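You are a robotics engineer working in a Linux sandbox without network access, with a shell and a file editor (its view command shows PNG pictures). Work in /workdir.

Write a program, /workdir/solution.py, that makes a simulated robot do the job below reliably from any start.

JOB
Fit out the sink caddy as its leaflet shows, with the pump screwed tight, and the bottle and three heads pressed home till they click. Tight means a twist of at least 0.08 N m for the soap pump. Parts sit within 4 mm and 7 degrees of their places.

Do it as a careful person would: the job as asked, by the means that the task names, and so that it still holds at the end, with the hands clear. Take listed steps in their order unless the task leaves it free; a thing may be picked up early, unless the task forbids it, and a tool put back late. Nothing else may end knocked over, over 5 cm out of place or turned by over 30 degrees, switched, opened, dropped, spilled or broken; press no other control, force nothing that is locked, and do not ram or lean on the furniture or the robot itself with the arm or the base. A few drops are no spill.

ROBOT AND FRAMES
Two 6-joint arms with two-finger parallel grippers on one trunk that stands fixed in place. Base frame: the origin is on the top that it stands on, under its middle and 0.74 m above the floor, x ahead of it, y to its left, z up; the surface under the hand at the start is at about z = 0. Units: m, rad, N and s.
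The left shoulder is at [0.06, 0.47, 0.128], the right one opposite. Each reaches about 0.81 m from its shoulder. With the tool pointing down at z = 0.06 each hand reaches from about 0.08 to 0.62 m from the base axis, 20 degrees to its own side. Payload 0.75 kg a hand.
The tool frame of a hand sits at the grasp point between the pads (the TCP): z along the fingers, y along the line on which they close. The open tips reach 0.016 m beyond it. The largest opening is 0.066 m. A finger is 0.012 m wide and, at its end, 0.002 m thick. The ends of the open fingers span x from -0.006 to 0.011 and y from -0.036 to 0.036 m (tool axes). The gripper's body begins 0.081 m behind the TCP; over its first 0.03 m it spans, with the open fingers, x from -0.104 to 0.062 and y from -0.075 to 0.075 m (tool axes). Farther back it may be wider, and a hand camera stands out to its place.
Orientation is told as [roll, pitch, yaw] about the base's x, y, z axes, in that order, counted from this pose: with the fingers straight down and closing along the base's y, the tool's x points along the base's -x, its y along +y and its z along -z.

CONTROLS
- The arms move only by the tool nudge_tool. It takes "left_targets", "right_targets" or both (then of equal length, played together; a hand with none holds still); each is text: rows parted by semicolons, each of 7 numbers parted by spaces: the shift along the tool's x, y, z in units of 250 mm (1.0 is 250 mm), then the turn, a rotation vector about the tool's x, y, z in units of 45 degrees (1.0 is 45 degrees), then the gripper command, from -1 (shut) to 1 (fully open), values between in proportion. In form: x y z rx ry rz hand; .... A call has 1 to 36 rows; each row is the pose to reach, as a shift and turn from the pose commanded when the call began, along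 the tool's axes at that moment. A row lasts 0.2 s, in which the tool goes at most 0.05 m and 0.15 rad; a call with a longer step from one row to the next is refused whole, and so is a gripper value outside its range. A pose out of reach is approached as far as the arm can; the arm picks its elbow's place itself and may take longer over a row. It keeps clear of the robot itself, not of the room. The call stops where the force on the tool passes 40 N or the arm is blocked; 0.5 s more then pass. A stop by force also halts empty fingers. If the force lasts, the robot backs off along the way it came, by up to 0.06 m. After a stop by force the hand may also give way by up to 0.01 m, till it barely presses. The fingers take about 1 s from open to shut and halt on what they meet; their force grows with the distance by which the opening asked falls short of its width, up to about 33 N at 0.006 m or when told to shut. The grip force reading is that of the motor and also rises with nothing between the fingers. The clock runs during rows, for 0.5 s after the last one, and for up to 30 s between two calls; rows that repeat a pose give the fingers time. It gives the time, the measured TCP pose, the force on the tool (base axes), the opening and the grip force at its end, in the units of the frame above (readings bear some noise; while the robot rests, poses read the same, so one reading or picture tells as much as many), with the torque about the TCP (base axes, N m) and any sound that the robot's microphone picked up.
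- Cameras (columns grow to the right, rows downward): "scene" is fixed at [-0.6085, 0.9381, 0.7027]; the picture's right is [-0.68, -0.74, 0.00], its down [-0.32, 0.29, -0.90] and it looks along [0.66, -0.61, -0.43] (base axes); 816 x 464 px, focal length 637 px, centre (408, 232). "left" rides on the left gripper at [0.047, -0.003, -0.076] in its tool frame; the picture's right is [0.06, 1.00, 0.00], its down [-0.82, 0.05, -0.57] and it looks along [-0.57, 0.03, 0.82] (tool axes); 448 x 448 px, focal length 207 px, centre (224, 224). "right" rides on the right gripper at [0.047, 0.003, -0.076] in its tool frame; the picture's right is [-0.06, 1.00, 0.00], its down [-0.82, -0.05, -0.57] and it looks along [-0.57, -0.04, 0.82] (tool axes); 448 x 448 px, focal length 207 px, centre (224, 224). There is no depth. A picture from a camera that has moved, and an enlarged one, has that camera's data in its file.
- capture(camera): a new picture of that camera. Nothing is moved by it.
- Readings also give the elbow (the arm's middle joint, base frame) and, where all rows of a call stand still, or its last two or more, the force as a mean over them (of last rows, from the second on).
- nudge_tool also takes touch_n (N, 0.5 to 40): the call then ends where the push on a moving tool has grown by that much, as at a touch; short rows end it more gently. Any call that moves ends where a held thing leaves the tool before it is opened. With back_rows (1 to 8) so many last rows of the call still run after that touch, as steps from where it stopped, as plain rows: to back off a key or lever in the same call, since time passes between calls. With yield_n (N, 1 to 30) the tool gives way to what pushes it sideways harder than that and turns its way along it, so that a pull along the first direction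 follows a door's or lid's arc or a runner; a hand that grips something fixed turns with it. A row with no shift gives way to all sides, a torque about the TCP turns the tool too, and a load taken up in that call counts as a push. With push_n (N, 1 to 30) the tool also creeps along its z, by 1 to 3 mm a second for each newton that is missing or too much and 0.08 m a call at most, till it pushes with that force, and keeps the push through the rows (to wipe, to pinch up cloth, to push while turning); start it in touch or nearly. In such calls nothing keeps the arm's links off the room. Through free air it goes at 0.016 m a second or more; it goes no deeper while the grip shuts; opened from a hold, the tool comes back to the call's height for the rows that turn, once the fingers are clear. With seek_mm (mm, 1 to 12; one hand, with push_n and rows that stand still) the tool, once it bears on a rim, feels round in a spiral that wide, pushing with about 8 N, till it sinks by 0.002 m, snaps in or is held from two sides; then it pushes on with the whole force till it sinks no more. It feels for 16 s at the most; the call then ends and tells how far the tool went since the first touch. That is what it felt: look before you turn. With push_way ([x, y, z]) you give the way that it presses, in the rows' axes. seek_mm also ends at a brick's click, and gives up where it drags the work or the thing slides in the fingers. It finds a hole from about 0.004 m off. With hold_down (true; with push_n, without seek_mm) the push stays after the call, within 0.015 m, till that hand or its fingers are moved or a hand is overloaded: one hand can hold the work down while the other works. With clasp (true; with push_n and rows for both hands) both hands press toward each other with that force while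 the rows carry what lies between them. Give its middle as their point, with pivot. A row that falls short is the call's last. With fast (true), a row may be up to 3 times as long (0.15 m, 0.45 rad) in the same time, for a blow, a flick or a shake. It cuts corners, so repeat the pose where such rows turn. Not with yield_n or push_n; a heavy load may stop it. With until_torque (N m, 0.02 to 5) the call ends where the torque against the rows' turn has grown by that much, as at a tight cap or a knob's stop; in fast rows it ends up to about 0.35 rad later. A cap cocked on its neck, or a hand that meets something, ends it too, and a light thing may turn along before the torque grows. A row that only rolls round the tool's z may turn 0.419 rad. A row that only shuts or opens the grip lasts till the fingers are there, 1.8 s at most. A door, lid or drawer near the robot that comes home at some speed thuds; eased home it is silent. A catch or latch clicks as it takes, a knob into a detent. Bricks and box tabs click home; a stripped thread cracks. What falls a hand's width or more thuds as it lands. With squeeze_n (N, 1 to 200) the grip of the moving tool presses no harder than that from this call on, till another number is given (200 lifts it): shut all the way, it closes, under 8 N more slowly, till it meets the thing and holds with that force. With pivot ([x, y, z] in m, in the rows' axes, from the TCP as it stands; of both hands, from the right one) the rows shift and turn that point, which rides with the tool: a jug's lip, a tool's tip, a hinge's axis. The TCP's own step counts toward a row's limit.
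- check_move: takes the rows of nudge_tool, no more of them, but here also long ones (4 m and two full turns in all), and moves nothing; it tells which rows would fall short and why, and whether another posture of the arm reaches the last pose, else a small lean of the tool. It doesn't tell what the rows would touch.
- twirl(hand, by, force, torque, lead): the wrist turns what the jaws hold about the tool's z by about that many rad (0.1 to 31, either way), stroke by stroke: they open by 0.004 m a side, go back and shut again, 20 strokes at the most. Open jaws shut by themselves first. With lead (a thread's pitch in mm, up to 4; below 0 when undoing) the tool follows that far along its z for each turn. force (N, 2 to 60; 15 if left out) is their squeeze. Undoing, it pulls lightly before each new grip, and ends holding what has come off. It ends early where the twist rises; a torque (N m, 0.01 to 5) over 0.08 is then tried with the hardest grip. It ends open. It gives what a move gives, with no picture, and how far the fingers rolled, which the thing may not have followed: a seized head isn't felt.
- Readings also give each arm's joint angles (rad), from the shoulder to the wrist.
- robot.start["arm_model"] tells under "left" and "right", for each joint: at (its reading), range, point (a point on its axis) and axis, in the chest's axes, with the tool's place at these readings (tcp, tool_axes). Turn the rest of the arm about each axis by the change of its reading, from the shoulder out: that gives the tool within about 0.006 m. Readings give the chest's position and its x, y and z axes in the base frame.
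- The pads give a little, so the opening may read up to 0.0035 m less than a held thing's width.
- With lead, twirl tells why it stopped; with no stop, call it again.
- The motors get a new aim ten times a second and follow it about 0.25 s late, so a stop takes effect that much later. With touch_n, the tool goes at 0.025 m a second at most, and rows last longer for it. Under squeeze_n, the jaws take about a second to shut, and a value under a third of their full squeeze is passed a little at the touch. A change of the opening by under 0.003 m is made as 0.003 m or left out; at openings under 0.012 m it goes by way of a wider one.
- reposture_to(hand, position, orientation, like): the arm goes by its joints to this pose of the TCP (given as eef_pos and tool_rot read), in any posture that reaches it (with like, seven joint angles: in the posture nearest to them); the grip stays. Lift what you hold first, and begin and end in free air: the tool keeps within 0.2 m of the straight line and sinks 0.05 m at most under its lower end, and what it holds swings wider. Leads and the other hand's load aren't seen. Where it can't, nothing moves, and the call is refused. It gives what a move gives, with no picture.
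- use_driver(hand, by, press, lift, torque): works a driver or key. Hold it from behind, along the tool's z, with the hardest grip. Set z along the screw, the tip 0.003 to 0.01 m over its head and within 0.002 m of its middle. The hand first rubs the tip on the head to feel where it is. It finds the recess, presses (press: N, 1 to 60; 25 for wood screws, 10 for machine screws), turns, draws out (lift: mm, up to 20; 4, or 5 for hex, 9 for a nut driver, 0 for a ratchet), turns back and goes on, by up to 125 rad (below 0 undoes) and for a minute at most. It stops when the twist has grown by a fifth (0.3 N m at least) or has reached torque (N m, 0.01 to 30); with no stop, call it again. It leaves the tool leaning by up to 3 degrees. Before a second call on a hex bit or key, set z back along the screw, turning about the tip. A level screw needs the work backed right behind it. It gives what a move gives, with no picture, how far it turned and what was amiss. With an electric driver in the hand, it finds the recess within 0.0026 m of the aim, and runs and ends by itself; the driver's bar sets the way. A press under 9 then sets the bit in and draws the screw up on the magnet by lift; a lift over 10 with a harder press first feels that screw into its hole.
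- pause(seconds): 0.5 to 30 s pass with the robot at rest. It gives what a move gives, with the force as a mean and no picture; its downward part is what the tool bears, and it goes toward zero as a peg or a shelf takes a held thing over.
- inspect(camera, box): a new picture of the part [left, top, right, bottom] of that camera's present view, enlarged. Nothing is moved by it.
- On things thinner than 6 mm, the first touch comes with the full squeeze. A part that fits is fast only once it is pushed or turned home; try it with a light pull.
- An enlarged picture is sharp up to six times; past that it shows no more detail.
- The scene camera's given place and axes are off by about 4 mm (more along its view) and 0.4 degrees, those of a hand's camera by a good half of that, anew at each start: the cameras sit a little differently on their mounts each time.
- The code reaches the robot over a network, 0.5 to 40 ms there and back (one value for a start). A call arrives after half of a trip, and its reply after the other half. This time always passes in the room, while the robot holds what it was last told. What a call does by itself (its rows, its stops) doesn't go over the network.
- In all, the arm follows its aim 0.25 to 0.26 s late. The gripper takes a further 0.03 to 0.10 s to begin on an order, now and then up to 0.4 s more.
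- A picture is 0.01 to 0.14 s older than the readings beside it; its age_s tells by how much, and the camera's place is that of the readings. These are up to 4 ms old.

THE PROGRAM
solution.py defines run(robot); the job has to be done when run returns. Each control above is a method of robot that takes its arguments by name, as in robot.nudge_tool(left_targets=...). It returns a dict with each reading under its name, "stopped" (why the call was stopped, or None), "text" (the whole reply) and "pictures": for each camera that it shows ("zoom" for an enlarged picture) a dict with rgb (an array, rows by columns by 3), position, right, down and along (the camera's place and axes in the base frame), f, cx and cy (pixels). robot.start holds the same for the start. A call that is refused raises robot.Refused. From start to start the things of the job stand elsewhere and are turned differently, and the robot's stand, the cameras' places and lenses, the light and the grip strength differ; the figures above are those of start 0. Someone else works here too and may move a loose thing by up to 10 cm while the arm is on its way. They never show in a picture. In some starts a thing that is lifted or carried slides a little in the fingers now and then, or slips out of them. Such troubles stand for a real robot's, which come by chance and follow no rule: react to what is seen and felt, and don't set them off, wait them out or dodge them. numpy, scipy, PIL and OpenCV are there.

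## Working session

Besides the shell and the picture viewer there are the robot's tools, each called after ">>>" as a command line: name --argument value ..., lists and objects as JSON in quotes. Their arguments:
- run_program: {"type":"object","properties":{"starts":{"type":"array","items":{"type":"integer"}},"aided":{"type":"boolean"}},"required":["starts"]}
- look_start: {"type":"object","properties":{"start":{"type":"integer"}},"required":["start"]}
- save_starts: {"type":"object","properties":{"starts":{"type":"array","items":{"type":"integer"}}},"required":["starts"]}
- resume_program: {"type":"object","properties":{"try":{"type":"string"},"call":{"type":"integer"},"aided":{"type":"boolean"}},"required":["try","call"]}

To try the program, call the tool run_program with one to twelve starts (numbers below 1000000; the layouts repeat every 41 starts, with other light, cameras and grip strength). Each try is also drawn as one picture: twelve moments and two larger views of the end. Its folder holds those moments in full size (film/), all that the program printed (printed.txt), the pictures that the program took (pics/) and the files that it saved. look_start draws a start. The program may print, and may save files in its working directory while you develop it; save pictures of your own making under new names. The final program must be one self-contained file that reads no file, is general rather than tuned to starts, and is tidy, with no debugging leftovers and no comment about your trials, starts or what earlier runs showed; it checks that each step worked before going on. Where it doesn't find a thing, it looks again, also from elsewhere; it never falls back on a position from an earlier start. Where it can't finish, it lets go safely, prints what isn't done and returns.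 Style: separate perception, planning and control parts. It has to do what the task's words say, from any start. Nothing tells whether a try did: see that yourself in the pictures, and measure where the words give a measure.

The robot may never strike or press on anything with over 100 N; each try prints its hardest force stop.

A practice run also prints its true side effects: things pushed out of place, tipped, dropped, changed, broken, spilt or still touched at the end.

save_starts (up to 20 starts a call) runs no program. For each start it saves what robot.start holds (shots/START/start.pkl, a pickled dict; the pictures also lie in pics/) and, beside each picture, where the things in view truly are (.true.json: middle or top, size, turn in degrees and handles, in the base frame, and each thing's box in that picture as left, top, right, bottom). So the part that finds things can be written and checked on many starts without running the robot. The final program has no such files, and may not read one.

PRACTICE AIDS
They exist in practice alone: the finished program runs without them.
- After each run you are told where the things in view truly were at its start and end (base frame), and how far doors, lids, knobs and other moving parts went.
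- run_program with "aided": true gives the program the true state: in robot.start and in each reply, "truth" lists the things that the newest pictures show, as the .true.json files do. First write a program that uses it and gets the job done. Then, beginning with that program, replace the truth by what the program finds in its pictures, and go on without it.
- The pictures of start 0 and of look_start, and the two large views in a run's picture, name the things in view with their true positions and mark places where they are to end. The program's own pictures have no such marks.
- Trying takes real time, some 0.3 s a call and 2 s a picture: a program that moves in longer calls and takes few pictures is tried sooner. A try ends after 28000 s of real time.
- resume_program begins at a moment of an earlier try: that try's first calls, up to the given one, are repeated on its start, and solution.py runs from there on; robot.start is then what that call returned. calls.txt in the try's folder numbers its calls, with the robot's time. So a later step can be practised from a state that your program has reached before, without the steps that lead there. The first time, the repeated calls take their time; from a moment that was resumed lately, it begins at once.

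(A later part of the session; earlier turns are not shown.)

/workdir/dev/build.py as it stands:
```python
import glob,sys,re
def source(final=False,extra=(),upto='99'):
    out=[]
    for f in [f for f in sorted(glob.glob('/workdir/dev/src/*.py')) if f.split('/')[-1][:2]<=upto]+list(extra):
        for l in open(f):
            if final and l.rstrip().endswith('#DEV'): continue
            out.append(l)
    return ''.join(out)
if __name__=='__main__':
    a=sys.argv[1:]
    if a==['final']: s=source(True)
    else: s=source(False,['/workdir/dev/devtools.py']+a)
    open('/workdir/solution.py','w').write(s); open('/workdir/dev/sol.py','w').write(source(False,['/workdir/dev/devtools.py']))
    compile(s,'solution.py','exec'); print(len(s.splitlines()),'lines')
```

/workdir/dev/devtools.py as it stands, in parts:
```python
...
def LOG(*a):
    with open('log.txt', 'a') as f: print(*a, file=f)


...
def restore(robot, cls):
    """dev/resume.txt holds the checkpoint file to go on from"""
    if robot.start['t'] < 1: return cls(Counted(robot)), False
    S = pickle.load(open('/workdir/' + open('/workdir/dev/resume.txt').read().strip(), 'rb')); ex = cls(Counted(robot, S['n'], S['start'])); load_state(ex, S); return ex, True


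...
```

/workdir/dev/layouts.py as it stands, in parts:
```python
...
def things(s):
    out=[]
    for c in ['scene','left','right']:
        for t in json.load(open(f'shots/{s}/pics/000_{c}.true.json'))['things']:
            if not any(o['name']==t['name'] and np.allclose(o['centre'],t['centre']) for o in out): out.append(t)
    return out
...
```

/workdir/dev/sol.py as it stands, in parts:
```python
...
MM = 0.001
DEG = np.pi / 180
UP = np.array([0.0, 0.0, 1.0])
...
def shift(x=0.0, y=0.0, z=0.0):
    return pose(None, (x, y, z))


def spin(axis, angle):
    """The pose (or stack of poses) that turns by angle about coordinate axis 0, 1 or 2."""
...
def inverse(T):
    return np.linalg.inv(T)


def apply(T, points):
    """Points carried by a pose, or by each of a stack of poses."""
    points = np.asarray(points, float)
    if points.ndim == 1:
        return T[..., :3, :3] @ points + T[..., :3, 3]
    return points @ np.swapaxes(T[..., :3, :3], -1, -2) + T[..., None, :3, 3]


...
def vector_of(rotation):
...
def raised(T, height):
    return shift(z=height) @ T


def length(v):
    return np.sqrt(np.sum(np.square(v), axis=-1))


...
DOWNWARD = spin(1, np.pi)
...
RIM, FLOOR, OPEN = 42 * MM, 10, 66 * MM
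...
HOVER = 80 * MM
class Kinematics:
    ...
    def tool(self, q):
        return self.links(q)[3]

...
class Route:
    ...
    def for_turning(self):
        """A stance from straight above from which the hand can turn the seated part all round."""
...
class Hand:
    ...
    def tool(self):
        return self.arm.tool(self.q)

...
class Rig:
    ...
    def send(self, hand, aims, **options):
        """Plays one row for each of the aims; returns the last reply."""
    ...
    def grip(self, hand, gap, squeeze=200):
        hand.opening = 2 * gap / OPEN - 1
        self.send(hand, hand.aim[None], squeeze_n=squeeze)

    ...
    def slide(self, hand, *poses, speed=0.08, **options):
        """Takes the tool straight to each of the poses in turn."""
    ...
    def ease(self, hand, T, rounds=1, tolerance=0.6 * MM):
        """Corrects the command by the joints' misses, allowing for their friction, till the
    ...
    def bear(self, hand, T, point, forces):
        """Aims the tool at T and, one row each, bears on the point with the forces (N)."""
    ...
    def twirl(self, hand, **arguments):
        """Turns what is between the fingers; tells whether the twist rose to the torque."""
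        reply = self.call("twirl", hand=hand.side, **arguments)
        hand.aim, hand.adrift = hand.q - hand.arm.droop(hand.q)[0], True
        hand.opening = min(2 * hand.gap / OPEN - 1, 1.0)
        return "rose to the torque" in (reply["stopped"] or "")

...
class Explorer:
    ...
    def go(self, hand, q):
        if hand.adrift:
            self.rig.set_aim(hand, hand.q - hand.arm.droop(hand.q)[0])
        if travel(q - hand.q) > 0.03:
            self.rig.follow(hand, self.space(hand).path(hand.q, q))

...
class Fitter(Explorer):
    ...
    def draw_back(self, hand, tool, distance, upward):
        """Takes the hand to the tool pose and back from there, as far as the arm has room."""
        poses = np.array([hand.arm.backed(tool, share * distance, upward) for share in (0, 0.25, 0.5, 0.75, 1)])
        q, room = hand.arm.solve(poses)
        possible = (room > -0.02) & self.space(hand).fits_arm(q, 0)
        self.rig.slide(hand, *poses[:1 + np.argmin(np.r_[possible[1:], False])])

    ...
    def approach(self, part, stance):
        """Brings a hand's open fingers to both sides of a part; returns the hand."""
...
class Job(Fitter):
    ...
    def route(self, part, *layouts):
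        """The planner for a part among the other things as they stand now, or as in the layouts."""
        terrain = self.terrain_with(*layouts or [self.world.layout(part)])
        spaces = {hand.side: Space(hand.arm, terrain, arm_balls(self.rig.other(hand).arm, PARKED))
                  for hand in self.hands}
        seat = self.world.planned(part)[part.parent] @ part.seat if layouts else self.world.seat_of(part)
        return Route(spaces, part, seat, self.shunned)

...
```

```bash
cd /workdir; sed -n '308,312p' runs/038_start23/calls.txt | cut -c1-400; cat dev/src/10_shapes.py; sed -n 118,135p runs/038_start23/log.txt | cut -c1-120; sed -n 165,182p runs/038_start1/log.txt | cut -c1-120
```

```text
308 453.8 s nudge_tool
309 457.1 s nudge_tool
310 460.5 s nudge_tool
311 463.8 s nudge_tool
312 467.1 s nudge_tool


# ======================================================================================
# The things of the job and the robot's own shape. A part's z is up when it is fitted.
# ======================================================================================

RIM, FLOOR, OPEN = 42 * MM, 10, 66 * MM
NARROWEST = (-0.56, 0.56)
BOTTLE_X, SLOT_X, PAD_X, HOLE_X = -113, (-39.5, -4.5), (-57, -22, 13), (62, 118)


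def pad_well():
    """The rim of the pads' well with the notches for the dividers."""
    line = ring(42, 50, 30, 3, count=16) + [-22, 0, 0]
    notches = np.array([[x + dx, y, 42] for x in SLOT_X[::-1]
                        for dx, y in ((2.3, 30), (2.3, 35), (-2.3, 35), (-2.3, 30))])
    return np.vstack([line[:4], notches, line[4:12], notches[::-1] * [1, -1, 1], line[12:]])


def handle(top):
    return Shape([loft((0, 9.8), (2.2, 12.85), (40.4, 12.85), (56, 8.4)), loft((56, 8.4), (top - 24, 8.4)),
                  loft((top - 24, 8.4), (top - 12, 10.95)), loft((top - 12, 5.4), (top - 3, 5.4), (top, 3.5))])


CADDY = Shape([loft((0, 150, 44, 12), (42, 150, 44, 12))],
              [ring(42, 27.5, 27.5, 3, count=16) + [BOTTLE_X, 0, 0], pad_well()]
              + [ring(42, 13.5) + [x, 0, 0] for x in HOLE_X])
BLOCK = Shape([loft((0, 75, 44, 6), (24, 75, 44, 6)), loft((24, 20), (68, 20), at=shift(50))],
              [ring(68, 4.5) + [50, 0, 0]])
LEAFLET = Shape([corners(*[(x, y, z) for x in (-210, 210) for y, z in ((-96, 2), (-93, 0), (49, 265), (52, 263))]),
                 box((-210, 210), (-93, 96), (0, 2))])
DIVIDER = Shape([rounded(0, 56, 1.9, 34.4, 1.5, 1.5)])
BOTTLE = Shape([rounded(0, 81.8, 26.8, 26.8, 5, 5), loft((81.8, 11.9), (96, 11.9))], [ring(96, 9)])
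PUMP = Shape([loft((0, 1), (3, 3), (62, 3)), loft((62, 17), (82, 17)), loft((82, 8), (92, 8)),
              loft((92, 4.6), (101, 4.6), (104, 2.5))])
PUMP_HEAD = Shape([loft((0, 12.9), (20.7, 12.9)), rounded(12, 19.5, 15, 4.9, 1.2, 1.2, at=shift(24.8))])
DISH_HANDLE, CUP_HANDLE = handle(107), handle(127)
DISH_HEAD = Shape([loft((0, 15.1), (20.6, 15.1)), loft((20.6, 20.7), (25.6, 20.7)),
                   loft((25.6, 18.6), (42.1, 20.8), (42.7, 20.64), (43.14, 20.2), (43.3, 19.6))])
CUP_HEAD = Shape([loft((0, 15), (17, 15)), loft((17, 17), (20.5, 20), (54, 20), (60, 14))])
PAD = Shape([rounded(-12.4, 12.4, 42.3, 27.6, 6.5, 6, at=shift(z=42.5) @ spin(1, np.pi / 2))])

FINGER = Shape([corners((-6, 0, 16.5), (6, 0, 16.5), (-6, 2, 16.5), (6, 2, 16.5), *[
    (x, y, z) for x, z in ((-25, -54), (27, -48), (-19, -70), (19, -70)) for y in (8, 26)])])
PALM = Shape([box((-19, 19), (-75, 75), (-95, -70)), box((-35, 25), (-20, 20), (-135, -95)),
              box((-30, 25), (-36, 36), (-200, -135)), box((38, 63), (-12, 12), (-91, -67)),
              box((-112, -35), (-23, 23), (-138, -95))])
   bear 2.0 [ 0.24 -2.58 24.2 ] [-0.3 -1.4 -0.8] 0.0529
   bear 2.0 [ 0.58 -2.72 17.68] [-1.4 -0.5 -0.2] 0.0529
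   bear 2.0 [ 0.19 -2.69 14.7 ] [ 1.4  0.5 -0.3] 0.0529
   bear 2.0 [ 0.06 -2.85 12.29] [-1.5 -0.2  0.2] 0.0529
   bear 2.0 [-0.13 -2.57  9.17] [-0.9 -0.4 -0.6] 0.0529
   bear 2.0 [ 0.23 -2.24  6.21] [-0.4 -0.6 -1. ] 0.0529
   bear 2.0 [ 0.93 -2.11  5.39] [-1.1 -1.2  4.6] 0.0529
   bear 2.0 [ 1.14 -2.03  4.9 ] [-0.2 -0.4  6.9] 0.0529
   bear 10.0 [ 1.   -2.16  4.69] [0.81 1.42 9.96] 0.0529
   bear 14.0 [ 0.89 -2.14  4.4 ] [-0.54 -0.7  15.15] 0.0529
   bear 18.0 [ 0.73 -2.13  4.22] [-0.07 -0.37 19.15] 0.0529
   bear 22.0 [ 0.63 -1.84  4.12] [ 0.07  0.58 23.51] 0.0529
   call 267 nudge_tool None {'heard': 'snap'}
   bear 26.0 [ 0.73 -0.21  3.24] [ 3.67  3.52 25.5 ] 0.0529
   bear 0.5 [ 0.87 -0.45  3.75] [-2.21 -2.25  0.78] 0.0529
  [37] snap down
  [38] caddy sup 0.96 seen 1842 moved [ 0.2  0.  -0. ] mm [0. 0. 0.] deg
  [39] caddy sup 0.96 seen 2769 moved [ 0.  -0.3  0.3] mm [ 0.   0.1 -0. ] deg
  [45] caddy sup 0.98 seen 1697 moved [-0.6  0.6  0. ] mm [0.  0.  0.2] deg
  [46] caddy sup 0.97 seen 2373 moved [-0.2 -0.2 -0.2] mm [-0.1  0.4  0. ] deg
  [47] bottle sup 1.00 seen 693 moved [-0.3 -0.   0.1] mm [ 0.3  0.3 -0. ] deg
  [48] pump sup 0.92 seen 1176 moved [-0.1 -0.5 -0.6] mm [ 0.2 -0.2  6.8] deg
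   misfit [5.72 0.19 0.74]
CHECKPOINT released 305 t 467.8 cpu 37
   turning [0.12 0.34]
   turn left lean 0 up 0.0 cost 0.12 [328.56   9.48 120.49]
  [49] pump sup 0.90 seen 252 moved [ 0.3 -0.  -0.1] mm [ 0.1  0.7 -0. ] deg
   call 309 check_move None {'every row is in reach': ''}
  [50] pump sup 0.95 seen 276 moved [-0.4 -0.1  0.1] mm [-0.2  0.1 -0. ] deg
   eased in [-0.16  0.06 -0.55] [ 1.8 -4.5  0.9]
   call 316 twirl it has come off its thread and is still held {'heard': 'pop', 'fingers rolled': 2.304, 'strokes': 2}
   call 317 twirl None {'fingers rolled': 4.992, 'strokes': 3}
   call 318 twirl None {'fingers rolled': 4.992, 'strokes': 3}
   call 319 twirl the twist at the wrist rose to the torque asked for {'fingers rolled': 0.401, 'strokes': 2}
  [51] caddy sup 0.97 seen 1731 moved [ 0.3  0.7 -0. ] mm [-0.  -0.   0.1] deg
  [52] caddy sup 0.98 seen 2476 moved [ 0.2 -0.1  0.1] mm [-0.1 -0.2  0.1] deg
```

View /workdir/runs/045_start23/film.png

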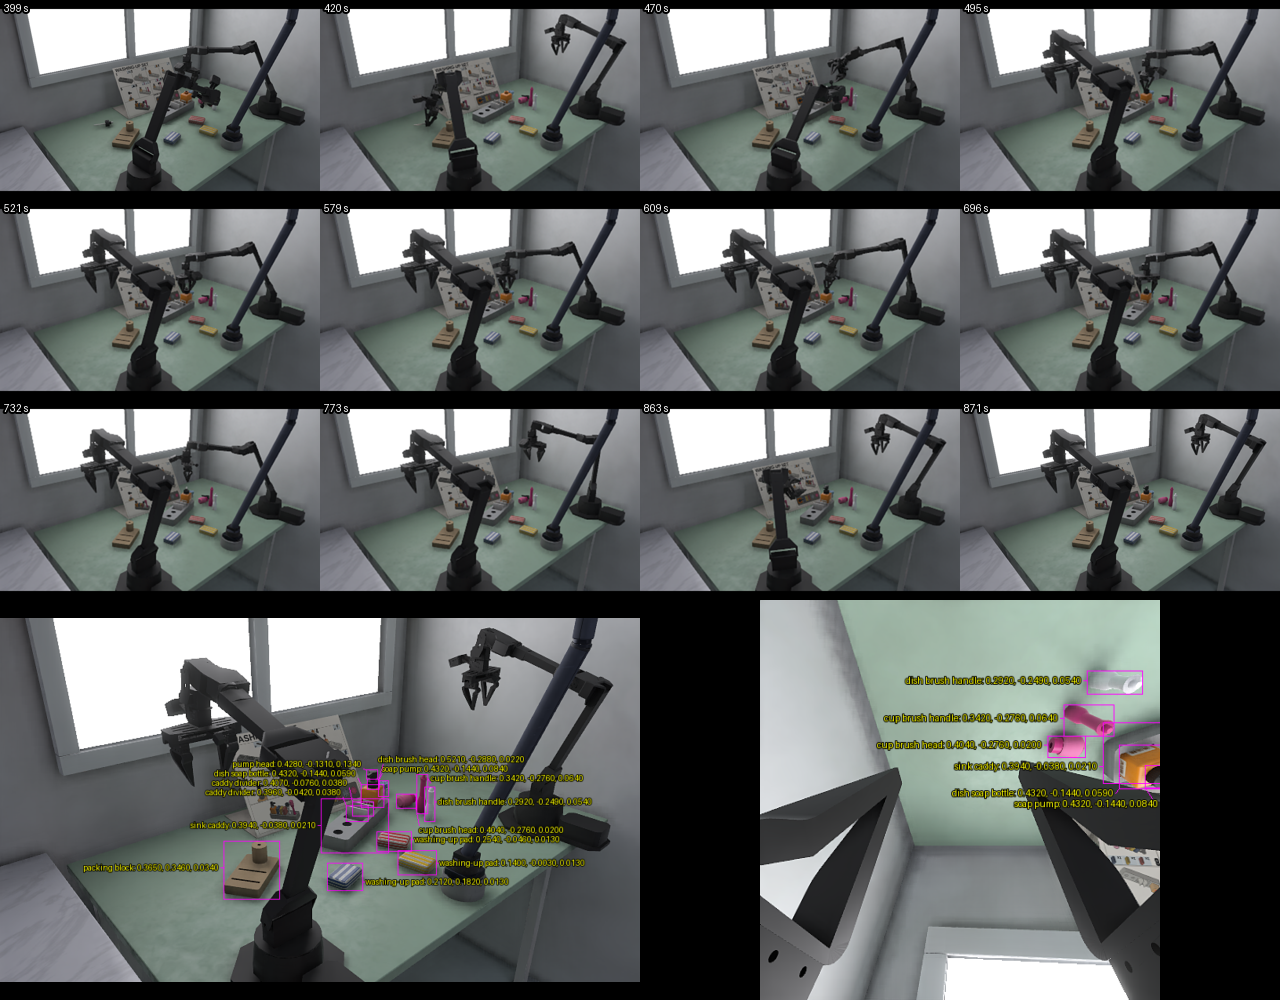

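```bash
cd /workdir; cat dev/src/55_regrasp.py; cat dev/src/80_explore.py | sed -n 1,80p
```

```text
# ======================================================================================
# Planning: which hand takes a part how, and where it changes its grip on the way
# ======================================================================================

REGRASP_COST = 1.2


@dataclass
class Stance:
    """A hand's pose at a part that rests at `place`; upward tells the way in and out (see Kinematics.backed)."""
    side: str
    hold: Hold
    tool: np.ndarray
    place: np.ndarray
    upward: float
    cost: float


class Stances:
    """The best stance for each of some places and each of some (side, hold) options."""

    def __init__(self, spaces, options, places, symmetries, lift, lean_cost):
        self.options, self.places = options, np.array(places)
        self.cost = np.full((len(places), len(options)), np.inf)
        self.choices = {}
        for k, (side, hold) in enumerate(options):
            turned = self.places[:, None] @ symmetries
            costs, upward = rate_stances(spaces[side], hold, turned @ hold.tool, lift, lean_cost)
            best = np.arange(len(places)), costs.argmin(1)
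            self.cost[:, k] = costs[best] + hold.cost
            self.choices[k] = turned[best], upward[best]

    def stance(self, place, option):
        (side, hold), (turned, upward) = self.options[option], self.choices[option]
        return Stance(side, hold, turned[place] @ hold.tool, turned[place], upward[place], self.cost[place, option])


def rate_stances(space, hold, tools, lift, lean_cost):
    """The cost of each tool pose (infinite where it won't do) and the best way in to it."""
    size, tools = tools.shape[:-2], tools.reshape(-1, 4, 4)
    cost, upward = np.full(len(tools), np.inf), np.zeros(len(tools))
    space = space.with_gap(hold.gap)
    left = np.flatnonzero((tools[:, 2, 2] < -0.3) & (np.abs(tools[:, 2, 1]) < 0.55))
    q, room = space.arm.solve(tools[left])
    room = np.minimum(room, space.arm.solve(raised(tools[left], lift))[1])
    good = room > 0.03
    good[good] = space.allows(q[good], 1.5 * MM)
    left, q, room = left[good], q[good], room[good]
    plain = lean_cost * np.arccos(np.minimum(-tools[left, 2, 2], 1)) ** 2 + 2 * np.maximum(0.25 - room, 0) \
        + 0.5 * ~space.allows(q, 3.5 * MM) + 0.2 * ~space.allows(q, 8 * MM) \
        + 0.06 * q[:, 3] ** 2 + 0.15 * np.maximum(q[:, 1], 0) ** 2 + 2 * np.abs(tools[left, 2, 1]) \
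        + 1.2 * np.maximum(0.75 - q[:, 2] + space.arm.crook, 0)
    for way in (0.0, 0.5, 1.0):
        good = np.isinf(cost[left])
        for distance, margin in ((HOVER, 5 * MM), (45 * MM, 2 * MM), (20 * MM, 1.5 * MM)):
            there, room = space.arm.solve(space.arm.backed(tools[left[good]], distance, way))
            good[good] = (room > 0.02) & (np.abs(there - q[good]).max(1) < 1.0) & space.allows(there, margin)
        cost[left[good]], upward[left[good]] = plain[good] + 0.4 * way, way
    return cost.reshape(size), upward.reshape(size)


def open_spots(terrain):
    """Spots of open table, the roomiest and most central first."""
    spots = np.array([(x, y, 0) for x in np.arange(0.1, 0.52, 0.035) for y in np.arange(-0.42, 0.43, 0.035)])
    room = sum(terrain.height(spots, margin) < 3 * MM for margin in (44 * MM, 60 * MM, 80 * MM))
    chosen = []
    for k in np.argsort(np.abs(spots[:, 1]) + np.abs(spots[:, 0] - 0.25) - room):
        if room[k] and all(length(spots[k] - other) > 0.09 for other in chosen):
            chosen.append(spots[k])
    return chosen


def free_places(terrain, kind):
    """Poses in which a part may be set down on open table."""
    places, chosen = [], open_spots(terrain)
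    for rest in kind.rests[:kind.stable]:
        rest = shift(*-apply(rest, kind.shape.centre)[:2]) @ rest
        yaws = np.arange(0, 360 / kind.repeats(rest), 30) * DEG
        places += [shift(*spot) @ spin(2, yaw) @ rest for spot in chosen[:16] for yaw in yaws]
    places = np.array(places).reshape(-1, 4, 4)
    return places[terrain.clears(raised(places, 20 * MM), skin_of(kind.shape, 14 * MM), 15 * MM)] if len(places) else places


def hands_apart(first, second):
    """Whether two holds on the same part leave room for both hands."""
    solids = Solids.joined([PALM.solids.placed(first.tool, 14 * MM)]
                           + [FINGER.solids.placed(T, 4 * MM) for T in finger_poses(first.tool, first.gap)])
    points = np.vstack([hand_points(round(second.gap, 3), 6 * MM), skin_of(PALM, 14 * MM)])
    return solids.distance(apply(second.tool, points)).min() > 0


class Route:
    """Plans a part's way to its seat. spaces: the room for each arm without the part itself."""

    def __init__(self, spaces, part, seat, shunned):
        self.spaces, self.part, self.kind, self.shunned = spaces, part, part.kind, shunned
        self.options = [(side, hold) for side in SIDES for hold in self.kind.holds]
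        self.seat = seat

    @cached_property
    def finishes(self):
        return self.at_seat(self.options)

    def at_seat(self, options):
        return Stances(self.spaces, options, [self.seat], self.kind.symmetries, self.part.entry - 2 * MM, 0.8)

    def penalty(self, purpose, options):
        return np.array([self.shunned.get((purpose, side, hold), 0.0) for side, hold in options])

    @cached_property
    def starts(self):
        return Stances(self.spaces, self.options, [self.part.pose], self.kind.symmetries, self.part.depth, 0.25)

    def blocked(self):
        return not np.isfinite(self.starts.cost).any()

    def from_rest(self):
        """The stance in which to pick the part up where it is now."""
        costs = self.starts.cost[0] + self.penalty("pick", self.options)
        return self.starts.stance(0, self.onward(self.options, costs, self.finishes)[0])

    def aside(self, options, costs):
        """Which of the options is best for setting the part down on open table, and the stance there."""
        usable = np.flatnonzero(np.isfinite(costs))
        cost, index, _, stance = self.by_table([options[k] for k in usable], costs[usable])
        if not np.isfinite(cost):
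            raise Trouble(f"there is no room for the {self.part.name}")
        return usable[index], stance()

    def from_hand(self, side, hold):
        """Where to take the part that is held thus: ("seat", stance), ("table", stance) or
        ("hand", (giver's stance, taker's stance))."""
        options = [(side, hold)]
        return self.onward(options, np.zeros(1), self.at_seat(options))[1:]

    def for_turning(self):
        """A stance from straight above from which the hand can turn the seated part all round."""
        hold = min(self.kind.holds, key=lambda hold: hold.tool[2, 2])
        hold = Hold(shift(z=3 * MM) @ hold.tool, hold.width)
        place = shift(*self.part.pose[:2, 3], self.seat[2, 3] + 5 * MM)
        stances = Stances(self.spaces, [(side, hold) for side in SIDES], [place], self.kind.symmetries, 0.0, 0.0)
        costs = stances.cost[0] + self.penalty("turn", stances.options)
        for k, side in enumerate(SIDES):
            space = self.spaces[side].with_gap(OPEN)
            costs[k] += 5 * np.mean(~space.allows(space.arm.solve(place @ self.kind.symmetries @ hold.tool)[0], 2 * MM))
        LOG("   turning", costs)  #DEV
        if not np.isfinite(costs.min()):
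            raise Trouble(f"no hand can reach the {self.part.name} from above")
        return stances.stance(0, np.argmin(costs))

    def in_place(self):
        """The stance in which to take hold again of the part that stands in its parent."""
        stances = Stances(self.spaces, self.options, [self.part.pose], self.kind.symmetries, 0.0, 0.8)
        costs = stances.cost[0] + self.penalty("seat", self.options)
        if not np.isfinite(costs.min()):
            raise Trouble(f"no hand can take hold of the {self.part.name} again")
        return stances.stance(0, np.argmin(costs))

    def onward(self, options, costs, finishes):
        """The best of the options that have these costs so far, and its next destination."""
        direct = costs + finishes.cost[0] + self.penalty("seat", options)
        first = int(np.argmin(direct))
        plans = [(direct[first], first, "seat", lambda: finishes.stance(0, first))]
        usable = np.flatnonzero(np.isfinite(costs))
        if len(usable) and direct[first] > costs.min() + REGRASP_COST + self.finishes.cost.min():
            change = self.by_table if self.kind.stable else self.by_hand
            cost, index, purpose, stance = change([options[k] for k in usable], costs[usable])
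            plans.append((cost, usable[index], purpose, stance))
        cost, index, purpose, stance = min(plans, key=lambda plan: plan[0])
        if not np.isfinite(cost):
            raise Trouble(f"no way was found to bring the {self.part.name} to its place")
        LOG("   route", self.part.name, purpose, round(cost, 2))  #DEV
        return index, purpose, stance()

    def remaining(self):
        return self.finishes.cost[0] + self.penalty("seat", self.options)

    @cached_property
    def places(self):
        return free_places(self.spaces["left"].terrain, self.kind)

    def on_table(self, options):
        return Stances(self.spaces, options, self.places, self.kind.symmetries, 8 * MM, 0.25)

    def by_table(self, options, costs):
        if not len(self.places):
            return np.inf, 0, "table", None
        first = self.on_table(options)
        so_far = costs + first.cost + self.penalty("table", options) + REGRASP_COST
        last = np.flatnonzero(np.isfinite(self.remaining()))
        ahead = (self.on_table([self.options[k] for k in last]).cost + self.remaining()[last]).min(1, initial=np.inf)
        if (so_far + ahead[:, None]).min() > costs.min() + 2 * REGRASP_COST + 2.0:
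            steps = self.on_table(self.options).cost
            for _ in range(2):
                in_hand = (steps + ahead[:, None]).min(0) + REGRASP_COST
                ahead = np.minimum(ahead, (steps + in_hand).min(1))
        place, index = np.unravel_index(np.argmin(so_far + ahead[:, None]), so_far.shape)
        return so_far[place, index] + ahead[place], index, "table", lambda: first.stance(place, index)

    def by_hand(self, options, costs):
        places = np.array([shift(x, y, z) @ spin(2, yaw * DEG) @ spin(0, lean * DEG)
                           for x, y, z in ((0.26, 0, 0.17), (0.2, 0, 0.21), (0.32, 0, 0.22))
                           for yaw in range(0, 360, 30) for lean in (-25, 0, 25)])
        unturned, remaining = np.eye(4)[None], self.remaining()
        takers = [(side, Hold(S @ hold.tool, hold.width), cost) for (side, hold), cost in zip(self.options, remaining)
                  for S in self.kind.symmetries if np.isfinite(cost)]
        giving = Stances(self.spaces, options, places, unturned, 0.0, 0.2)
        taking = Stances(self.spaces, [taker[:2] for taker in takers], places, unturned, 0.0, 0.2)
        total = (costs + giving.cost)[:, :, None] + (taking.cost + [taker[2] for taker in takers])[:, None] + REGRASP_COST
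        for (i, (side, hold)), (j, (other, taken, _)) in itertools.product(enumerate(options), enumerate(takers)):
            if np.isfinite(total[:, i, j]).any() and (side == other or not hands_apart(hold, taken)):
                total[:, i, j] = np.inf
        for flat in np.argsort(total, axis=None)[:200]:
            place, i, j = np.unravel_index(flat, total.shape)
            pair = giving.stance(place, i), taking.stance(place, j)
            if np.isfinite(total[place, i, j]) and not pair[0].upward + pair[1].upward:
                arms = [self.spaces[s.side].arm for s in pair]
                gaps = ball_gaps(*(arm_balls(arm, arm.solve(s.tool)[0]) for arm, s in zip(arms, pair)))
                if min(gaps[:8].min(), gaps[:, :8].min()) > 0.03:
                    return total[place, i, j], i, "hand", lambda: pair
        return np.inf, 0, "hand", None


# ======================================================================================
# Control: moving about and looking
# ======================================================================================

class Explorer:
    """Moves the arms through free space and keeps the model of the table up to date."""

    def __init__(self, robot):
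        self.rig, self.world = Rig(robot), World()
        self.hands = list(self.rig.hands.values())
        self.surveys = 0
        self.remap()

    def carrier(self):
        return next((hand for hand in self.hands if hand.load), None)

    def loads(self, *without):
        return [hand.load.part.shape.solids.placed(hand.tool @ hand.load.pose, 0.7 * MM)
                for hand in self.hands if hand.load and hand.load.part not in without]

    def blockers(self, *without):
        return self.world.solids(*without) + self.loads(*without)

    def terrain_with(self, *layouts):
        """The terrain of the layouts (thing: pose or None) taken together."""
        placed = [(POLE, np.eye(4))] + [(FOOT_GUARD, hand.arm.base) for hand in self.hands]
        placed += [(thing.shape, T) for layout in layouts for thing, T in layout.items() if T is not None]
        return Terrain(placed, self.world.edges)

    def remap(self):
        self.terrain = self.terrain_with(self.world.layout())

    def space(self, hand):
        other = self.rig.other(hand)
        load = hand.load and (hand.load.part.shape, hand.load.pose)
        return Space(hand.arm, self.terrain, arm_balls(other.arm, other.q), max(hand.gap, 0), load)

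    def go(self, hand, q):
        if hand.adrift:
            self.rig.set_aim(hand, hand.q - hand.arm.droop(hand.q)[0])
        if travel(q - hand.q) > 0.03:
            self.rig.follow(hand, self.space(hand).path(hand.q, q))

    def go_to(self, hand, T):
        self.go(hand, hand.arm.reach(T[None])[0])

    def reached(self, hand, q):
        """Like go, for a posture that can be done without."""
        try:
            self.go(hand, q)
        except Trouble as trouble:
            LOG("   not reached:", trouble)  #DEV
            return False
        return True

    def rise(self):
        for hand in self.hands:
            self.rig.set_aim(hand, lifted(hand.q, 0.03))
            self.rig.follow(hand, densely([hand.q, lifted(hand.q, 0.25)], 0.02))
        for hand in self.hands:
            self.go(hand, PARKED)

    def survey(self, hand, variant):
        """Overviews of this arm's half of the table: per station a plain and two enlarged ones."""
        sign = 1 if hand.side == "left" else -1
        found = []
        for x, y in ((0.1, 0.42), (0.31, 0.42), (0.52, 0.42), (0.52, 0.14), (0.31, 0.14), (0.1, 0.14)):
            point = np.array([x + 0.05 * np.sin(2 * variant), sign * (y - 0.1 * np.sin(variant)), 0.02])
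            q, cameras = viewpoints(self.space(hand), point, (0.36, 0.42), np.array([0, 12, 24, 34]) * DEG)
            cost = 0.15 * travel(q - hand.q) + angle_between(cameras[:, :3, 3] - point, UP) \
                + 2 * np.abs(cameras[:, variant % 2, 0])
            if len(q) and self.reached(hand, q[np.argmin(cost)]):
                station = self.rig.station(hand.side)
                station.robot = Solids.joined([station.robot, *self.loads()])
                found.append([self.rig.picture(station, box) for box in (None, (0, 0, 236, 236), (212, 0, 448, 236))])
        self.go(hand, PARKED)
        return found
```

```bash
cd /workdir; cat > dev/x10.py <<'E'
def TRUTH(job, tag):
    r = job.rig.robot.capture(camera='scene')
    LOG('TRUTH', tag, [(t['name'][-6:], t['centre'], t['foot_top_z'], t['yaw'], t['tilt']) for t in r['truth'] if t['name'] in ('dish soap bottle', 'soap pump', 'sink caddy')])


def run(robot):
    job, _ = restore(robot, Job); W = job.world; rig = job.rig
    bottle, pump = W.things['bottle'], W.things['pump']; hand = rig.hands['right']
    TRUTH(job, 'start')
    stance = job.route(pump).for_turning()
    hand = job.approach(pump, stance)
    job.draw_back(hand, hand.tool, 0.03, 0)
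    ups = [bottle.pose @ spin(2, a * DEG) @ shift(z=(81.8 + 16) * MM) @ DOWNWARD for a in (45, 135, 225, 315)]
    T = min(ups, key=lambda T: length(vector_of((inverse(hand.tool) @ T)[:3, :3])))
    rig.slide(hand, raised(T, 0.04))
    rig.grip(hand, 0.042)
    for h in (20, 8, 3, 0):
        LOG('ease', rig.ease(hand, raised(T, h * MM), 2) * 1e3, hand.force)
    TRUTH(job, 'touch')
    try:
        for f in (5, 10, 14, 18, 22, 26, 30, 34, 38, 42):
            rig.bear(hand, shift(z=hand.tool[2, 3] - T[2, 3]) @ T, apply(T, 0.016 * UP), np.array([-f * UP] * 4))
            LOG('  bear', f, (hand.tool[:3, 3] - T[:3, 3]) * 1e3, hand.force)
            if f in (10, 22, 30, 38): TRUTH(job, f)
            if rig.latches > 1: break
    except Trouble as e:
        LOG('trouble', e); job.go(hand, hand.q)
    TRUTH(job, 'pressed')
    job.draw_back(hand, hand.tool, HOVER, 0); rig.grip(hand, OPEN)
    TRUTH(job, 'off')
    hand = job.approach(pump, stance)
    for k in range(12):
        job.go(hand, hand.q)
        t = rig.twirl(hand, by=1.3, force=20, torque=0.15, lead=1.5)
        TRUTH(job, 'twirl %d' % k); LOG(hand.tool[:3, 3] * 1e3, hand.force, hand.q[5])
        if t: break
E
python3 dev/build.py dev/x10.py; cat dev/resume.txt
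```

```text
2770 lines
runs/038_start23/cp_323.pkl
```

>>> resume_program --try "038_start23" --call 323 --aided true

```text
start 23: the program ran to its end; ended at 721 s after 87 calls; force stops 1, the hardest at 41 N; side effects: none; picture: runs/046_start23/film.png
truly, at the start (base frame, m): sink caddy middle [0.419, -0.032, 0.021], turned 97.0 degrees; caddy divider middle [0.341, 0.382, 0.032], turned -55.0 degrees; caddy divider middle [0.367, 0.345, 0.032], turned -55.0 degrees; washing-up pad middle [0.212, 0.182, 0.013], turned -41.0 degrees; washing-up pad middle [0.14, -0.003, 0.013], turned -10.0 degrees; washing-up pad middle [0.254, -0.046, 0.013], turned -66.0 degrees; dish brush handle middle [0.292, -0.249, 0.054], turned -102.0 degrees; cup brush handle middle [0.342, -0.276, 0.064], turned -121.0 degrees; dish soap bottle middle [0.201, 0.355, 0.027], turned -44.0 degrees; soap pump middle [0.552, 0.366, 0.017], turned 68.0 degrees; pump head middle [0.442, -0.346, 0.011], turned 23.0 degrees; dish brush head middle [0.521, -0.288, 0.022], turned -170.0 degrees; cup brush head middle [0.404, -0.276, 0.02], turned -96.0 degrees; caddy leaflet middle [0.615, 0.005, 0.133], turned -93.0 degrees; packing block middle [0.367, 0.345, 0.034], turned -55.0 degrees
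truly, at the end (base frame, m): sink caddy middle [0.418, -0.031, 0.021], turned 97.0 degrees; caddy divider middle [0.419, -0.036, 0.038], turned 97.0 degrees; caddy divider middle [0.422, -0.071, 0.038], turned -83.0 degrees; washing-up pad middle [0.212, 0.182, 0.013], turned -41.0 degrees; washing-up pad middle [0.14, -0.003, 0.013], turned -10.0 degrees; washing-up pad middle [0.254, -0.046, 0.013], turned -66.0 degrees; dish brush handle middle [0.292, -0.249, 0.054], turned -102.0 degrees; cup brush handle middle [0.342, -0.276, 0.064], turned -121.0 degrees; dish soap bottle middle [0.431, -0.144, 0.059], turned 98.0 degrees; soap pump middle [0.431, -0.144, 0.084], turned 87.0 degrees; pump head middle [0.442, -0.346, 0.011], turned 23.0 degrees; dish brush head middle [0.521, -0.288, 0.022], turned -170.0 degrees; cup brush head middle [0.404, -0.276, 0.02], turned -96.0 degrees; caddy leaflet middle [0.615, 0.005, 0.133], turned -93.0 degrees; packing block middle [0.365, 0.346, 0.034], turned -55.0 degrees
```

```bash
cd /workdir; cut -c1-260 runs/046_start23/log.txt | grep -v check_move
```

```text
TRUTH start [(' caddy', [0.418, -0.031, 0.021], [0.0, 0.042], 97.0, 0), ('bottle', [0.431, -0.144, 0.058], [0.01, 0.106], 97.0, 0), ('p pump', [0.431, -0.144, 0.089], [0.037, 0.141], 144.0, 0)]
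   turning [ inf 0.03]
  [1] pump sup 0.89 seen 250 moved [-0.7  0.4 -1.1] mm [-0.1  0.6 -0. ] deg
  [2] pump sup 0.90 seen 284 moved [-0.5  0.2  0.1] mm [-0.   0.3 -0. ] deg
   eased in [ 0.54 -0.02  0.22] [ 1.8  1.7 -0.6]
ease [ 0.41 -0.12 -2.53] [-0.3 -0.3 -0.7]
ease [0.16 0.03 0.13] [3.  1.2 0.2]
ease [ 0.19 -0.91 -1.46] [0.5 0.5 1.3]
ease [ 0.96 -0.59  0.5 ] [ 0.2 -0.2 10.7]
TRUTH touch [(' caddy', [0.418, -0.031, 0.021], [0.0, 0.042], 97.0, 0), ('bottle', [0.431, -0.144, 0.058], [0.01, 0.106], 97.0, 0), ('p pump', [0.431, -0.144, 0.089], [0.037, 0.141], 144.0, 0)]
  bear 5 [ 0.68 -0.92  0.54] [-0.1  -0.31  2.3 ]
  bear 10 [ 0.77 -0.82  0.44] [-0.2   0.    7.85]
TRUTH 10 [(' caddy', [0.418, -0.031, 0.021], [0.0, 0.042], 97.0, 0), ('bottle', [0.431, -0.144, 0.058], [0.01, 0.106], 97.0, 0), ('p pump', [0.431, -0.144, 0.089], [0.037, 0.141], 144.0, 0)]
  bear 14 [ 0.77 -0.73  0.34] [ 0.43  1.08 12.93]
  bear 18 [ 0.75 -0.63  0.31] [ 0.03 -0.36 17.76]
  bear 22 [ 0.89 -0.59  0.24] [-0.35 -0.49 20.91]
TRUTH 22 [(' caddy', [0.418, -0.031, 0.021], [0.0, 0.042], 97.0, 0), ('bottle', [0.431, -0.144, 0.058], [0.01, 0.106], 97.0, 0), ('p pump', [0.431, -0.144, 0.089], [0.037, 0.141], 144.0, 0)]
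  bear 26 [ 0.87 -0.5   0.13] [-1.28 -0.87 24.13]
  bear 30 [ 0.87 -0.5   0.13] [-1.1  -0.6  26.46]
TRUTH 30 [(' caddy', [0.418, -0.031, 0.021], [0.0, 0.042], 97.0, 0), ('bottle', [0.431, -0.144, 0.058], [0.01, 0.106], 97.0, 0), ('p pump', [0.431, -0.144, 0.089], [0.037, 0.141], 144.0, 0)]
  bear 34 [ 0.76 -0.71 -0.28] [-1.21 -1.38 29.25]
  bear 38 [ 0.84 -0.52 -0.39] [-2.04 -1.95 33.58]
TRUTH 38 [(' caddy', [0.418, -0.031, 0.021], [0.0, 0.042], 97.0, 0), ('bottle', [0.431, -0.144, 0.058], [0.01, 0.106], 97.0, 0), ('p pump', [0.431, -0.144, 0.089], [0.037, 0.141], 144.0, 0)]
   call 361 nudge_tool stopped in row 4 (right hand): the force on the tool passed its limit at 41 N (the readings are from after the stop); the commanded pose is now the measured one {'stopped in row 4 (right hand)': 'the force on the tool passed its limit at
trouble stopped in row 4 (right hand): the force on the tool passed its limit at 41 N (the readings are from after the stop); the commanded pose is now the measured one
TRUTH pressed [(' caddy', [0.418, -0.031, 0.021], [0.0, 0.042], 97.0, 0), ('bottle', [0.431, -0.144, 0.058], [0.01, 0.106], 97.0, 0), ('p pump', [0.431, -0.144, 0.089], [0.037, 0.141], 144.0, 0)]
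TRUTH off [(' caddy', [0.418, -0.031, 0.021], [0.0, 0.042], 97.0, 0), ('bottle', [0.431, -0.144, 0.058], [0.01, 0.106], 97.0, 0), ('p pump', [0.431, -0.144, 0.089], [0.037, 0.141], 144.0, 0)]
  [3] pump sup 0.89 seen 250 moved [-0.9  0.7 -0.6] mm [-0.   0.8 -0. ] deg
  [4] pump sup 0.92 seen 290 moved [-0.3  0.  -0.5] mm [-0.   0.2  0. ] deg
   eased in [1.37 0.2  1.77] [ 0.9  0.8 -0.3]
   call 379 twirl it has come off its thread and is still held {'heard': 'pop', 'fingers rolled': 1.03, 'strokes': 1}
TRUTH twirl 0 [(' caddy', [0.418, -0.031, 0.021], [0.0, 0.042], 97.0, 0), ('bottle', [0.431, -0.143, 0.059], [0.011, 0.108], 96.0, 1), ('p pump', [0.432, -0.142, 0.09], [0.038, 0.142], 86.0, 1)]
[ 428.03 -143.95  123.75] [1.  1.2 0.1] 1.754162467391621
   call 382 twirl None {'fingers rolled': 1.292, 'strokes': 2}
TRUTH twirl 1 [(' caddy', [0.418, -0.031, 0.021], [0.0, 0.042], 97.0, 0), ('bottle', [0.431, -0.143, 0.059], [0.011, 0.107], 97.0, 0), ('p pump', [0.431, -0.143, 0.089], [0.037, 0.141], 12.0, 0)]
[ 429.15 -143.71  125.16] [-0.82 -0.81 -0.03] 1.9878910518200057
   call 385 twirl None {'fingers rolled': 1.292, 'strokes': 2}
TRUTH twirl 2 [(' caddy', [0.418, -0.031, 0.021], [0.0, 0.042], 97.0, 0), ('bottle', [0.431, -0.144, 0.059], [0.011, 0.107], 97.0, 0), ('p pump', [0.431, -0.144, 0.089], [0.037, 0.141], -61.0, 0)]
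[ 428.29 -144.73  124.13] [-0.86 -1.06 -0.79] 2.223325806152386
   call 388 twirl None {'fingers rolled': 1.292, 'strokes': 2}
TRUTH twirl 3 [(' caddy', [0.418, -0.031, 0.021], [0.0, 0.042], 97.0, 0), ('bottle', [0.431, -0.144, 0.059], [0.011, 0.107], 96.0, 0), ('p pump', [0.431, -0.144, 0.088], [0.036, 0.14], -135.0, 0)]
[ 426.09 -144.87  122.46] [-1.05 -0.78 -0.21] 2.5722557958601273
   call 391 twirl None {'fingers rolled': 1.292, 'strokes': 2}
TRUTH twirl 4 [(' caddy', [0.418, -0.031, 0.021], [0.0, 0.042], 97.0, 0), ('bottle', [0.431, -0.144, 0.059], [0.011, 0.107], 95.0, 0), ('p pump', [0.431, -0.144, 0.087], [0.035, 0.139], 152.0, 0)]
[ 424.27 -144.38  122.83] [-1.56 -1.41 -0.74] 1.7661703873200227
   call 394 twirl None {'fingers rolled': 1.292, 'strokes': 2}
TRUTH twirl 5 [(' caddy', [0.418, -0.031, 0.021], [0.0, 0.042], 97.0, 0), ('bottle', [0.431, -0.143, 0.059], [0.011, 0.107], 95.0, 0), ('p pump', [0.431, -0.143, 0.087], [0.035, 0.139], 79.0, 0)]
[ 425.51 -142.32  125.13] [-2.25 -1.93 -0.17] 2.0016705471880805
   call 397 twirl None {'fingers rolled': 1.292, 'strokes': 2}
TRUTH twirl 6 [(' caddy', [0.418, -0.031, 0.021], [0.0, 0.042], 97.0, 0), ('bottle', [0.431, -0.144, 0.059], [0.011, 0.107], 95.0, 0), ('p pump', [0.431, -0.144, 0.086], [0.034, 0.138], 5.0, 0)]
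[ 425.6  -143.13  124.76] [-0.83 -0.38 -0.21] 2.2412720678002933
   call 400 twirl None {'fingers rolled': 1.292, 'strokes': 2}
TRUTH twirl 7 [(' caddy', [0.418, -0.031, 0.021], [0.0, 0.042], 97.0, 0), ('bottle', [0.431, -0.144, 0.059], [0.011, 0.107], 96.0, 0), ('p pump', [0.431, -0.144, 0.086], [0.034, 0.138], -68.0, 0)]
[ 424.94 -144.13  124.11] [-0.6  -0.45  0.55] 2.583319999994856
   call 403 twirl None {'fingers rolled': 1.292, 'strokes': 2}
TRUTH twirl 8 [(' caddy', [0.418, -0.031, 0.021], [0.0, 0.042], 97.0, 0), ('bottle', [0.431, -0.143, 0.059], [0.011, 0.107], 95.0, 0), ('p pump', [0.431, -0.143, 0.085], [0.033, 0.137], -142.0, 0)]
[ 424.88 -142.21  128.55] [-2.49 -2.15 -0.89] 1.783686745191059
   call 406 twirl None {'fingers rolled': 1.292, 'strokes': 2}
TRUTH twirl 9 [(' caddy', [0.418, -0.031, 0.021], [0.0, 0.042], 97.0, 0), ('bottle', [0.431, -0.144, 0.059], [0.011, 0.107], 95.0, 0), ('p pump', [0.431, -0.144, 0.084], [0.032, 0.136], 142.0, 0)]
[ 425.09 -140.73  130.71] [-2.53 -2.01 -0.48] 2.0225290203603405
   call 409 twirl the twist at the wrist rose to the torque asked for {'fingers rolled': 0.698, 'strokes': 3}
TRUTH twirl 10 [(' caddy', [0.418, -0.031, 0.021], [0.0, 0.042], 97.0, 0), ('bottle', [0.431, -0.144, 0.059], [0.011, 0.107], 98.0, 0), ('p pump', [0.431, -0.144, 0.084], [0.032, 0.136], 87.0, 0)]
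[ 424.71 -141.25  131.57] [ 0.17 -0.42  0.02] 1.7750388873771006
```

```bash
cd /workdir; cat > dev/x11.py <<'E'
def run(robot):
    LOG(robot.start['text'][-600:])
    r = robot.capture(camera='scene')
    LOG('TRUTH', r.get('t'), [(t['name'][-6:], t['centre'], t['foot_top_z'], t['yaw'], t['tilt']) for t in r['truth'] if t['name'] in ('dish soap bottle', 'soap pump', 'sink caddy')])
E
python3 dev/build.py dev/x11.py; sed -n 325,350p runs/038_start23/calls.txt | tr '\n' ';'; sed -n 172,192p runs/038_start23/log.txt | cut -c1-150
```

```text
2738 lines
325 482.9 s nudge_tool;326 485.9 s nudge_tool;327 485.9 s inspect;328 485.9 s check_move;329 487.8 s nudge_tool;330 487.8 s inspect;331 488.9 s nudge_tool;332 490.3 s nudge_tool;333 491.2 s nudge_tool;334 492.5 s nudge_tool;335 493.6 s nudge_tool;336 494.5 s nudge_tool;337 495.4 s nudge_tool;338 514.8 s twirl;339 543.6 s twirl;340 569.3 s twirl;341 570.2 s nudge_tool;342 572.5 s nudge_tool;343 573.5 s nudge_tool;344 573.5 s inspect;345 573.5 s inspect;346 573.5 s inspect;347 573.5 s inspect;348 577.6 s reposture_to;349 580.2 s nudge_tool;350 580.2 s inspect;  [49] snap down
  [50] caddy sup 0.92 seen 1673 moved [0.1 0.5 0. ] mm [ 0.  -0.  -0.2] deg
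  [51] caddy sup 0.97 seen 2600 moved [ 0.7 -0.7 -0.7] mm [ 0.  -0.2  0.1] deg
  [52] bottle sup 0.99 seen 668 moved [ 0.7 -0.5  1.6] mm [-0.5 -0.4 -0.3] deg
  [53] pump sup 0.95 seen 942 moved [ 0.7 -0.4 -0.9] mm [ 0.2  0.2 -3.6] deg
   misfit [5.68 0.49 0.6 ]
CHECKPOINT released 323 t 475.7 cpu 41
   turning [ inf 0.03]
   turn right lean 0 up 0.0 cost 0.03 [ 426.35 -144.51  121.49]
  [54] pump sup 0.92 seen 252 moved [-0.3  0.1  0. ] mm [-0.1  0.7 -0.1] deg
   call 328 check_move None {'every row is in reach': ''}
  [55] pump sup 0.92 seen 288 moved [-0.4  0.1  0.1] mm [-0.   0.2 -0. ] deg
   eased in [ 0.81 -0.27  1.22] [-2.5 -2.1 -0.4]
   call 338 twirl None {'fingers rolled': 4.992, 'strokes': 3}
   call 339 twirl None {'fingers rolled': 4.992, 'strokes': 3}
   call 340 twirl the twist at the wrist rose to the torque asked for {'fingers rolled': 2.81, 'strokes': 3}
  [56] caddy sup 0.92 seen 1059 moved [-0.5 -0.7  0. ] mm [ 0.   0.  -0.2] deg
  [57] caddy sup 0.95 seen 1524 moved [-0.2  0.4  0.5] mm [0.1 0.1 0.2] deg
  [58] bottle sup 1.00 seen 204 moved [ 0.5  0.7 -0.8] mm [-1.1  0.5  1.4] deg
  [59] pump sup 0.88 seen 452 moved [ 0.  -0.2 -0.3] mm [-0.3  0.   0. ] deg
   misfit [0.11 1.18 1.09]
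```

>>> resume_program --try "038_start23" --call 338 --aided true

```text
start 23: the program ran to its end; ended at 499 s after 1 calls; force stops 0; side effects: caddy pump is still touched; picture: runs/047_start23/film.png
truly, at the start (base frame, m): sink caddy middle [0.419, -0.032, 0.021], turned 97.0 degrees; caddy divider middle [0.341, 0.382, 0.032], turned -55.0 degrees; caddy divider middle [0.367, 0.345, 0.032], turned -55.0 degrees; washing-up pad middle [0.212, 0.182, 0.013], turned -41.0 degrees; washing-up pad middle [0.14, -0.003, 0.013], turned -10.0 degrees; washing-up pad middle [0.254, -0.046, 0.013], turned -66.0 degrees; dish brush handle middle [0.292, -0.249, 0.054], turned -102.0 degrees; cup brush handle middle [0.342, -0.276, 0.064], turned -121.0 degrees; dish soap bottle middle [0.201, 0.355, 0.027], turned -44.0 degrees; soap pump middle [0.552, 0.366, 0.017], turned 68.0 degrees; pump head middle [0.442, -0.346, 0.011], turned 23.0 degrees; dish brush head middle [0.521, -0.288, 0.022], turned -170.0 degrees; cup brush head middle [0.404, -0.276, 0.02], turned -96.0 degrees; caddy leaflet middle [0.615, 0.005, 0.133], turned -93.0 degrees; packing block middle [0.367, 0.345, 0.034], turned -55.0 degrees
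truly, at the end (base frame, m): sink caddy middle [0.418, -0.031, 0.021], turned 97.0 degrees; caddy divider middle [0.419, -0.036, 0.038], turned 97.0 degrees; caddy divider middle [0.422, -0.071, 0.038], turned -83.0 degrees; washing-up pad middle [0.212, 0.182, 0.013], turned -41.0 degrees; washing-up pad middle [0.14, -0.003, 0.013], turned -10.0 degrees; washing-up pad middle [0.254, -0.046, 0.013], turned -66.0 degrees; dish brush handle middle [0.292, -0.249, 0.054], turned -102.0 degrees; cup brush handle middle [0.342, -0.276, 0.064], turned -121.0 degrees; dish soap bottle middle [0.431, -0.143, 0.058], turned 97.0 degrees; soap pump middle [0.431, -0.143, 0.089], turned 135.0 degrees; pump head middle [0.442, -0.346, 0.011], turned 23.0 degrees; dish brush head middle [0.521, -0.288, 0.022], turned -170.0 degrees; cup brush head middle [0.404, -0.276, 0.02], turned -96.0 degrees; caddy leaflet middle [0.615, 0.005, 0.133], turned -93.0 degrees; packing block middle [0.365, 0.346, 0.034], turned -55.0 degrees
```

```bash
cd /workdir; cat runs/047_start23/log.txt; tail -5 runs/047_start23/calls.txt; cat runs/047_start23/printed.txt
```

```text
23, 1.841, -0.021]
left_elbow: [0.011, 0.469, 0.43]
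right_eef_pos: [0.4321, -0.1414, 0.1252]
right_tool_rot: [0.051, 0.03, -0.176]
right_wrist_force: [-0.4, 0.3, -0.1]
right_wrist_torque: [0.0, -0.04, 0.01]
right_finger_gap: 0.0329
right_finger_force: 19.8
right_joint angles: [0.702, 0.496, 0.0, 1.206, 0.056, 1.421, 0.869]
right_elbow: [0.2091, -0.3441, 0.364]
chest position: [-0.0001, -0.0, 0.128]
chest axes: [[1.0, 0.0, 0.0], [0.0, 1.0, 0.0], [0.0, 0.0, 1.0]]
heard: pop
stops so far: 1, the hardest at 40 N
fingers rolled: 0.157
strokes: 1
stopped: it has come off its thread and is still held
TRUTH None [(' caddy', [0.418, -0.031, 0.021], [0.0, 0.042], 97.0, 0), ('bottle', [0.431, -0.143, 0.058], [0.01, 0.106], 97.0, 0), ('p pump', [0.431, -0.143, 0.089], [0.037, 0.141], 135.0, 0)]
335 493.2 s nudge_tool
336 494.1 s nudge_tool
337 495.0 s nudge_tool
338 498.8 s twirl
339 498.8 s capture
```

```bash
cd /workdir; cat > dev/x10.py <<'E'
def TRUTH(job, tag):
    r = job.rig.robot.capture(camera='scene'); h = job.rig.hands['right']
    LOG('TRUTH', tag, [(t['name'][-4:], t['foot_top_z'], t['yaw'], t['tilt']) for t in r['truth'] if t['name'] in ('dish soap bottle', 'soap pump', 'sink caddy')], h.tool[:3, 3] * 1e3, h.force, h.gap)


def run(robot):
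    job, _ = restore(robot, Job); W = job.world; rig = job.rig
    bottle, pump = W.things['bottle'], W.things['pump']; hand = rig.hands['right']
    stance = job.route(pump).for_turning()
    hand = job.approach(pump, stance)
    TRUTH(job, 'around')
    rig.grip(hand, 0, 20); TRUTH(job, 'gripped')
    T = hand.tool
    for h in (1, 2, 3, 4, 6, 8):
        rig.ease(hand, raised(T, h * MM), 1); TRUTH(job, h)
    for h in (4, 2, 0, -1):
        rig.ease(hand, raised(T, h * MM), 1); TRUTH(job, h)
    for k in range(1, 9):
        q = hand.aim + np.r_[0, 0, 0, 0, 0, 0.15]
        rig.send(hand, np.linspace(hand.aim, q, 3)[1:]); TRUTH(job, 'roll %d' % k)
    T = hand.tool
    for h in (1, 2, 3, 4, 6, 8):
        rig.ease(hand, raised(T, h * MM), 1); TRUTH(job, h)
E
python3 dev/build.py dev/x10.py
```

```text
2757 lines
```

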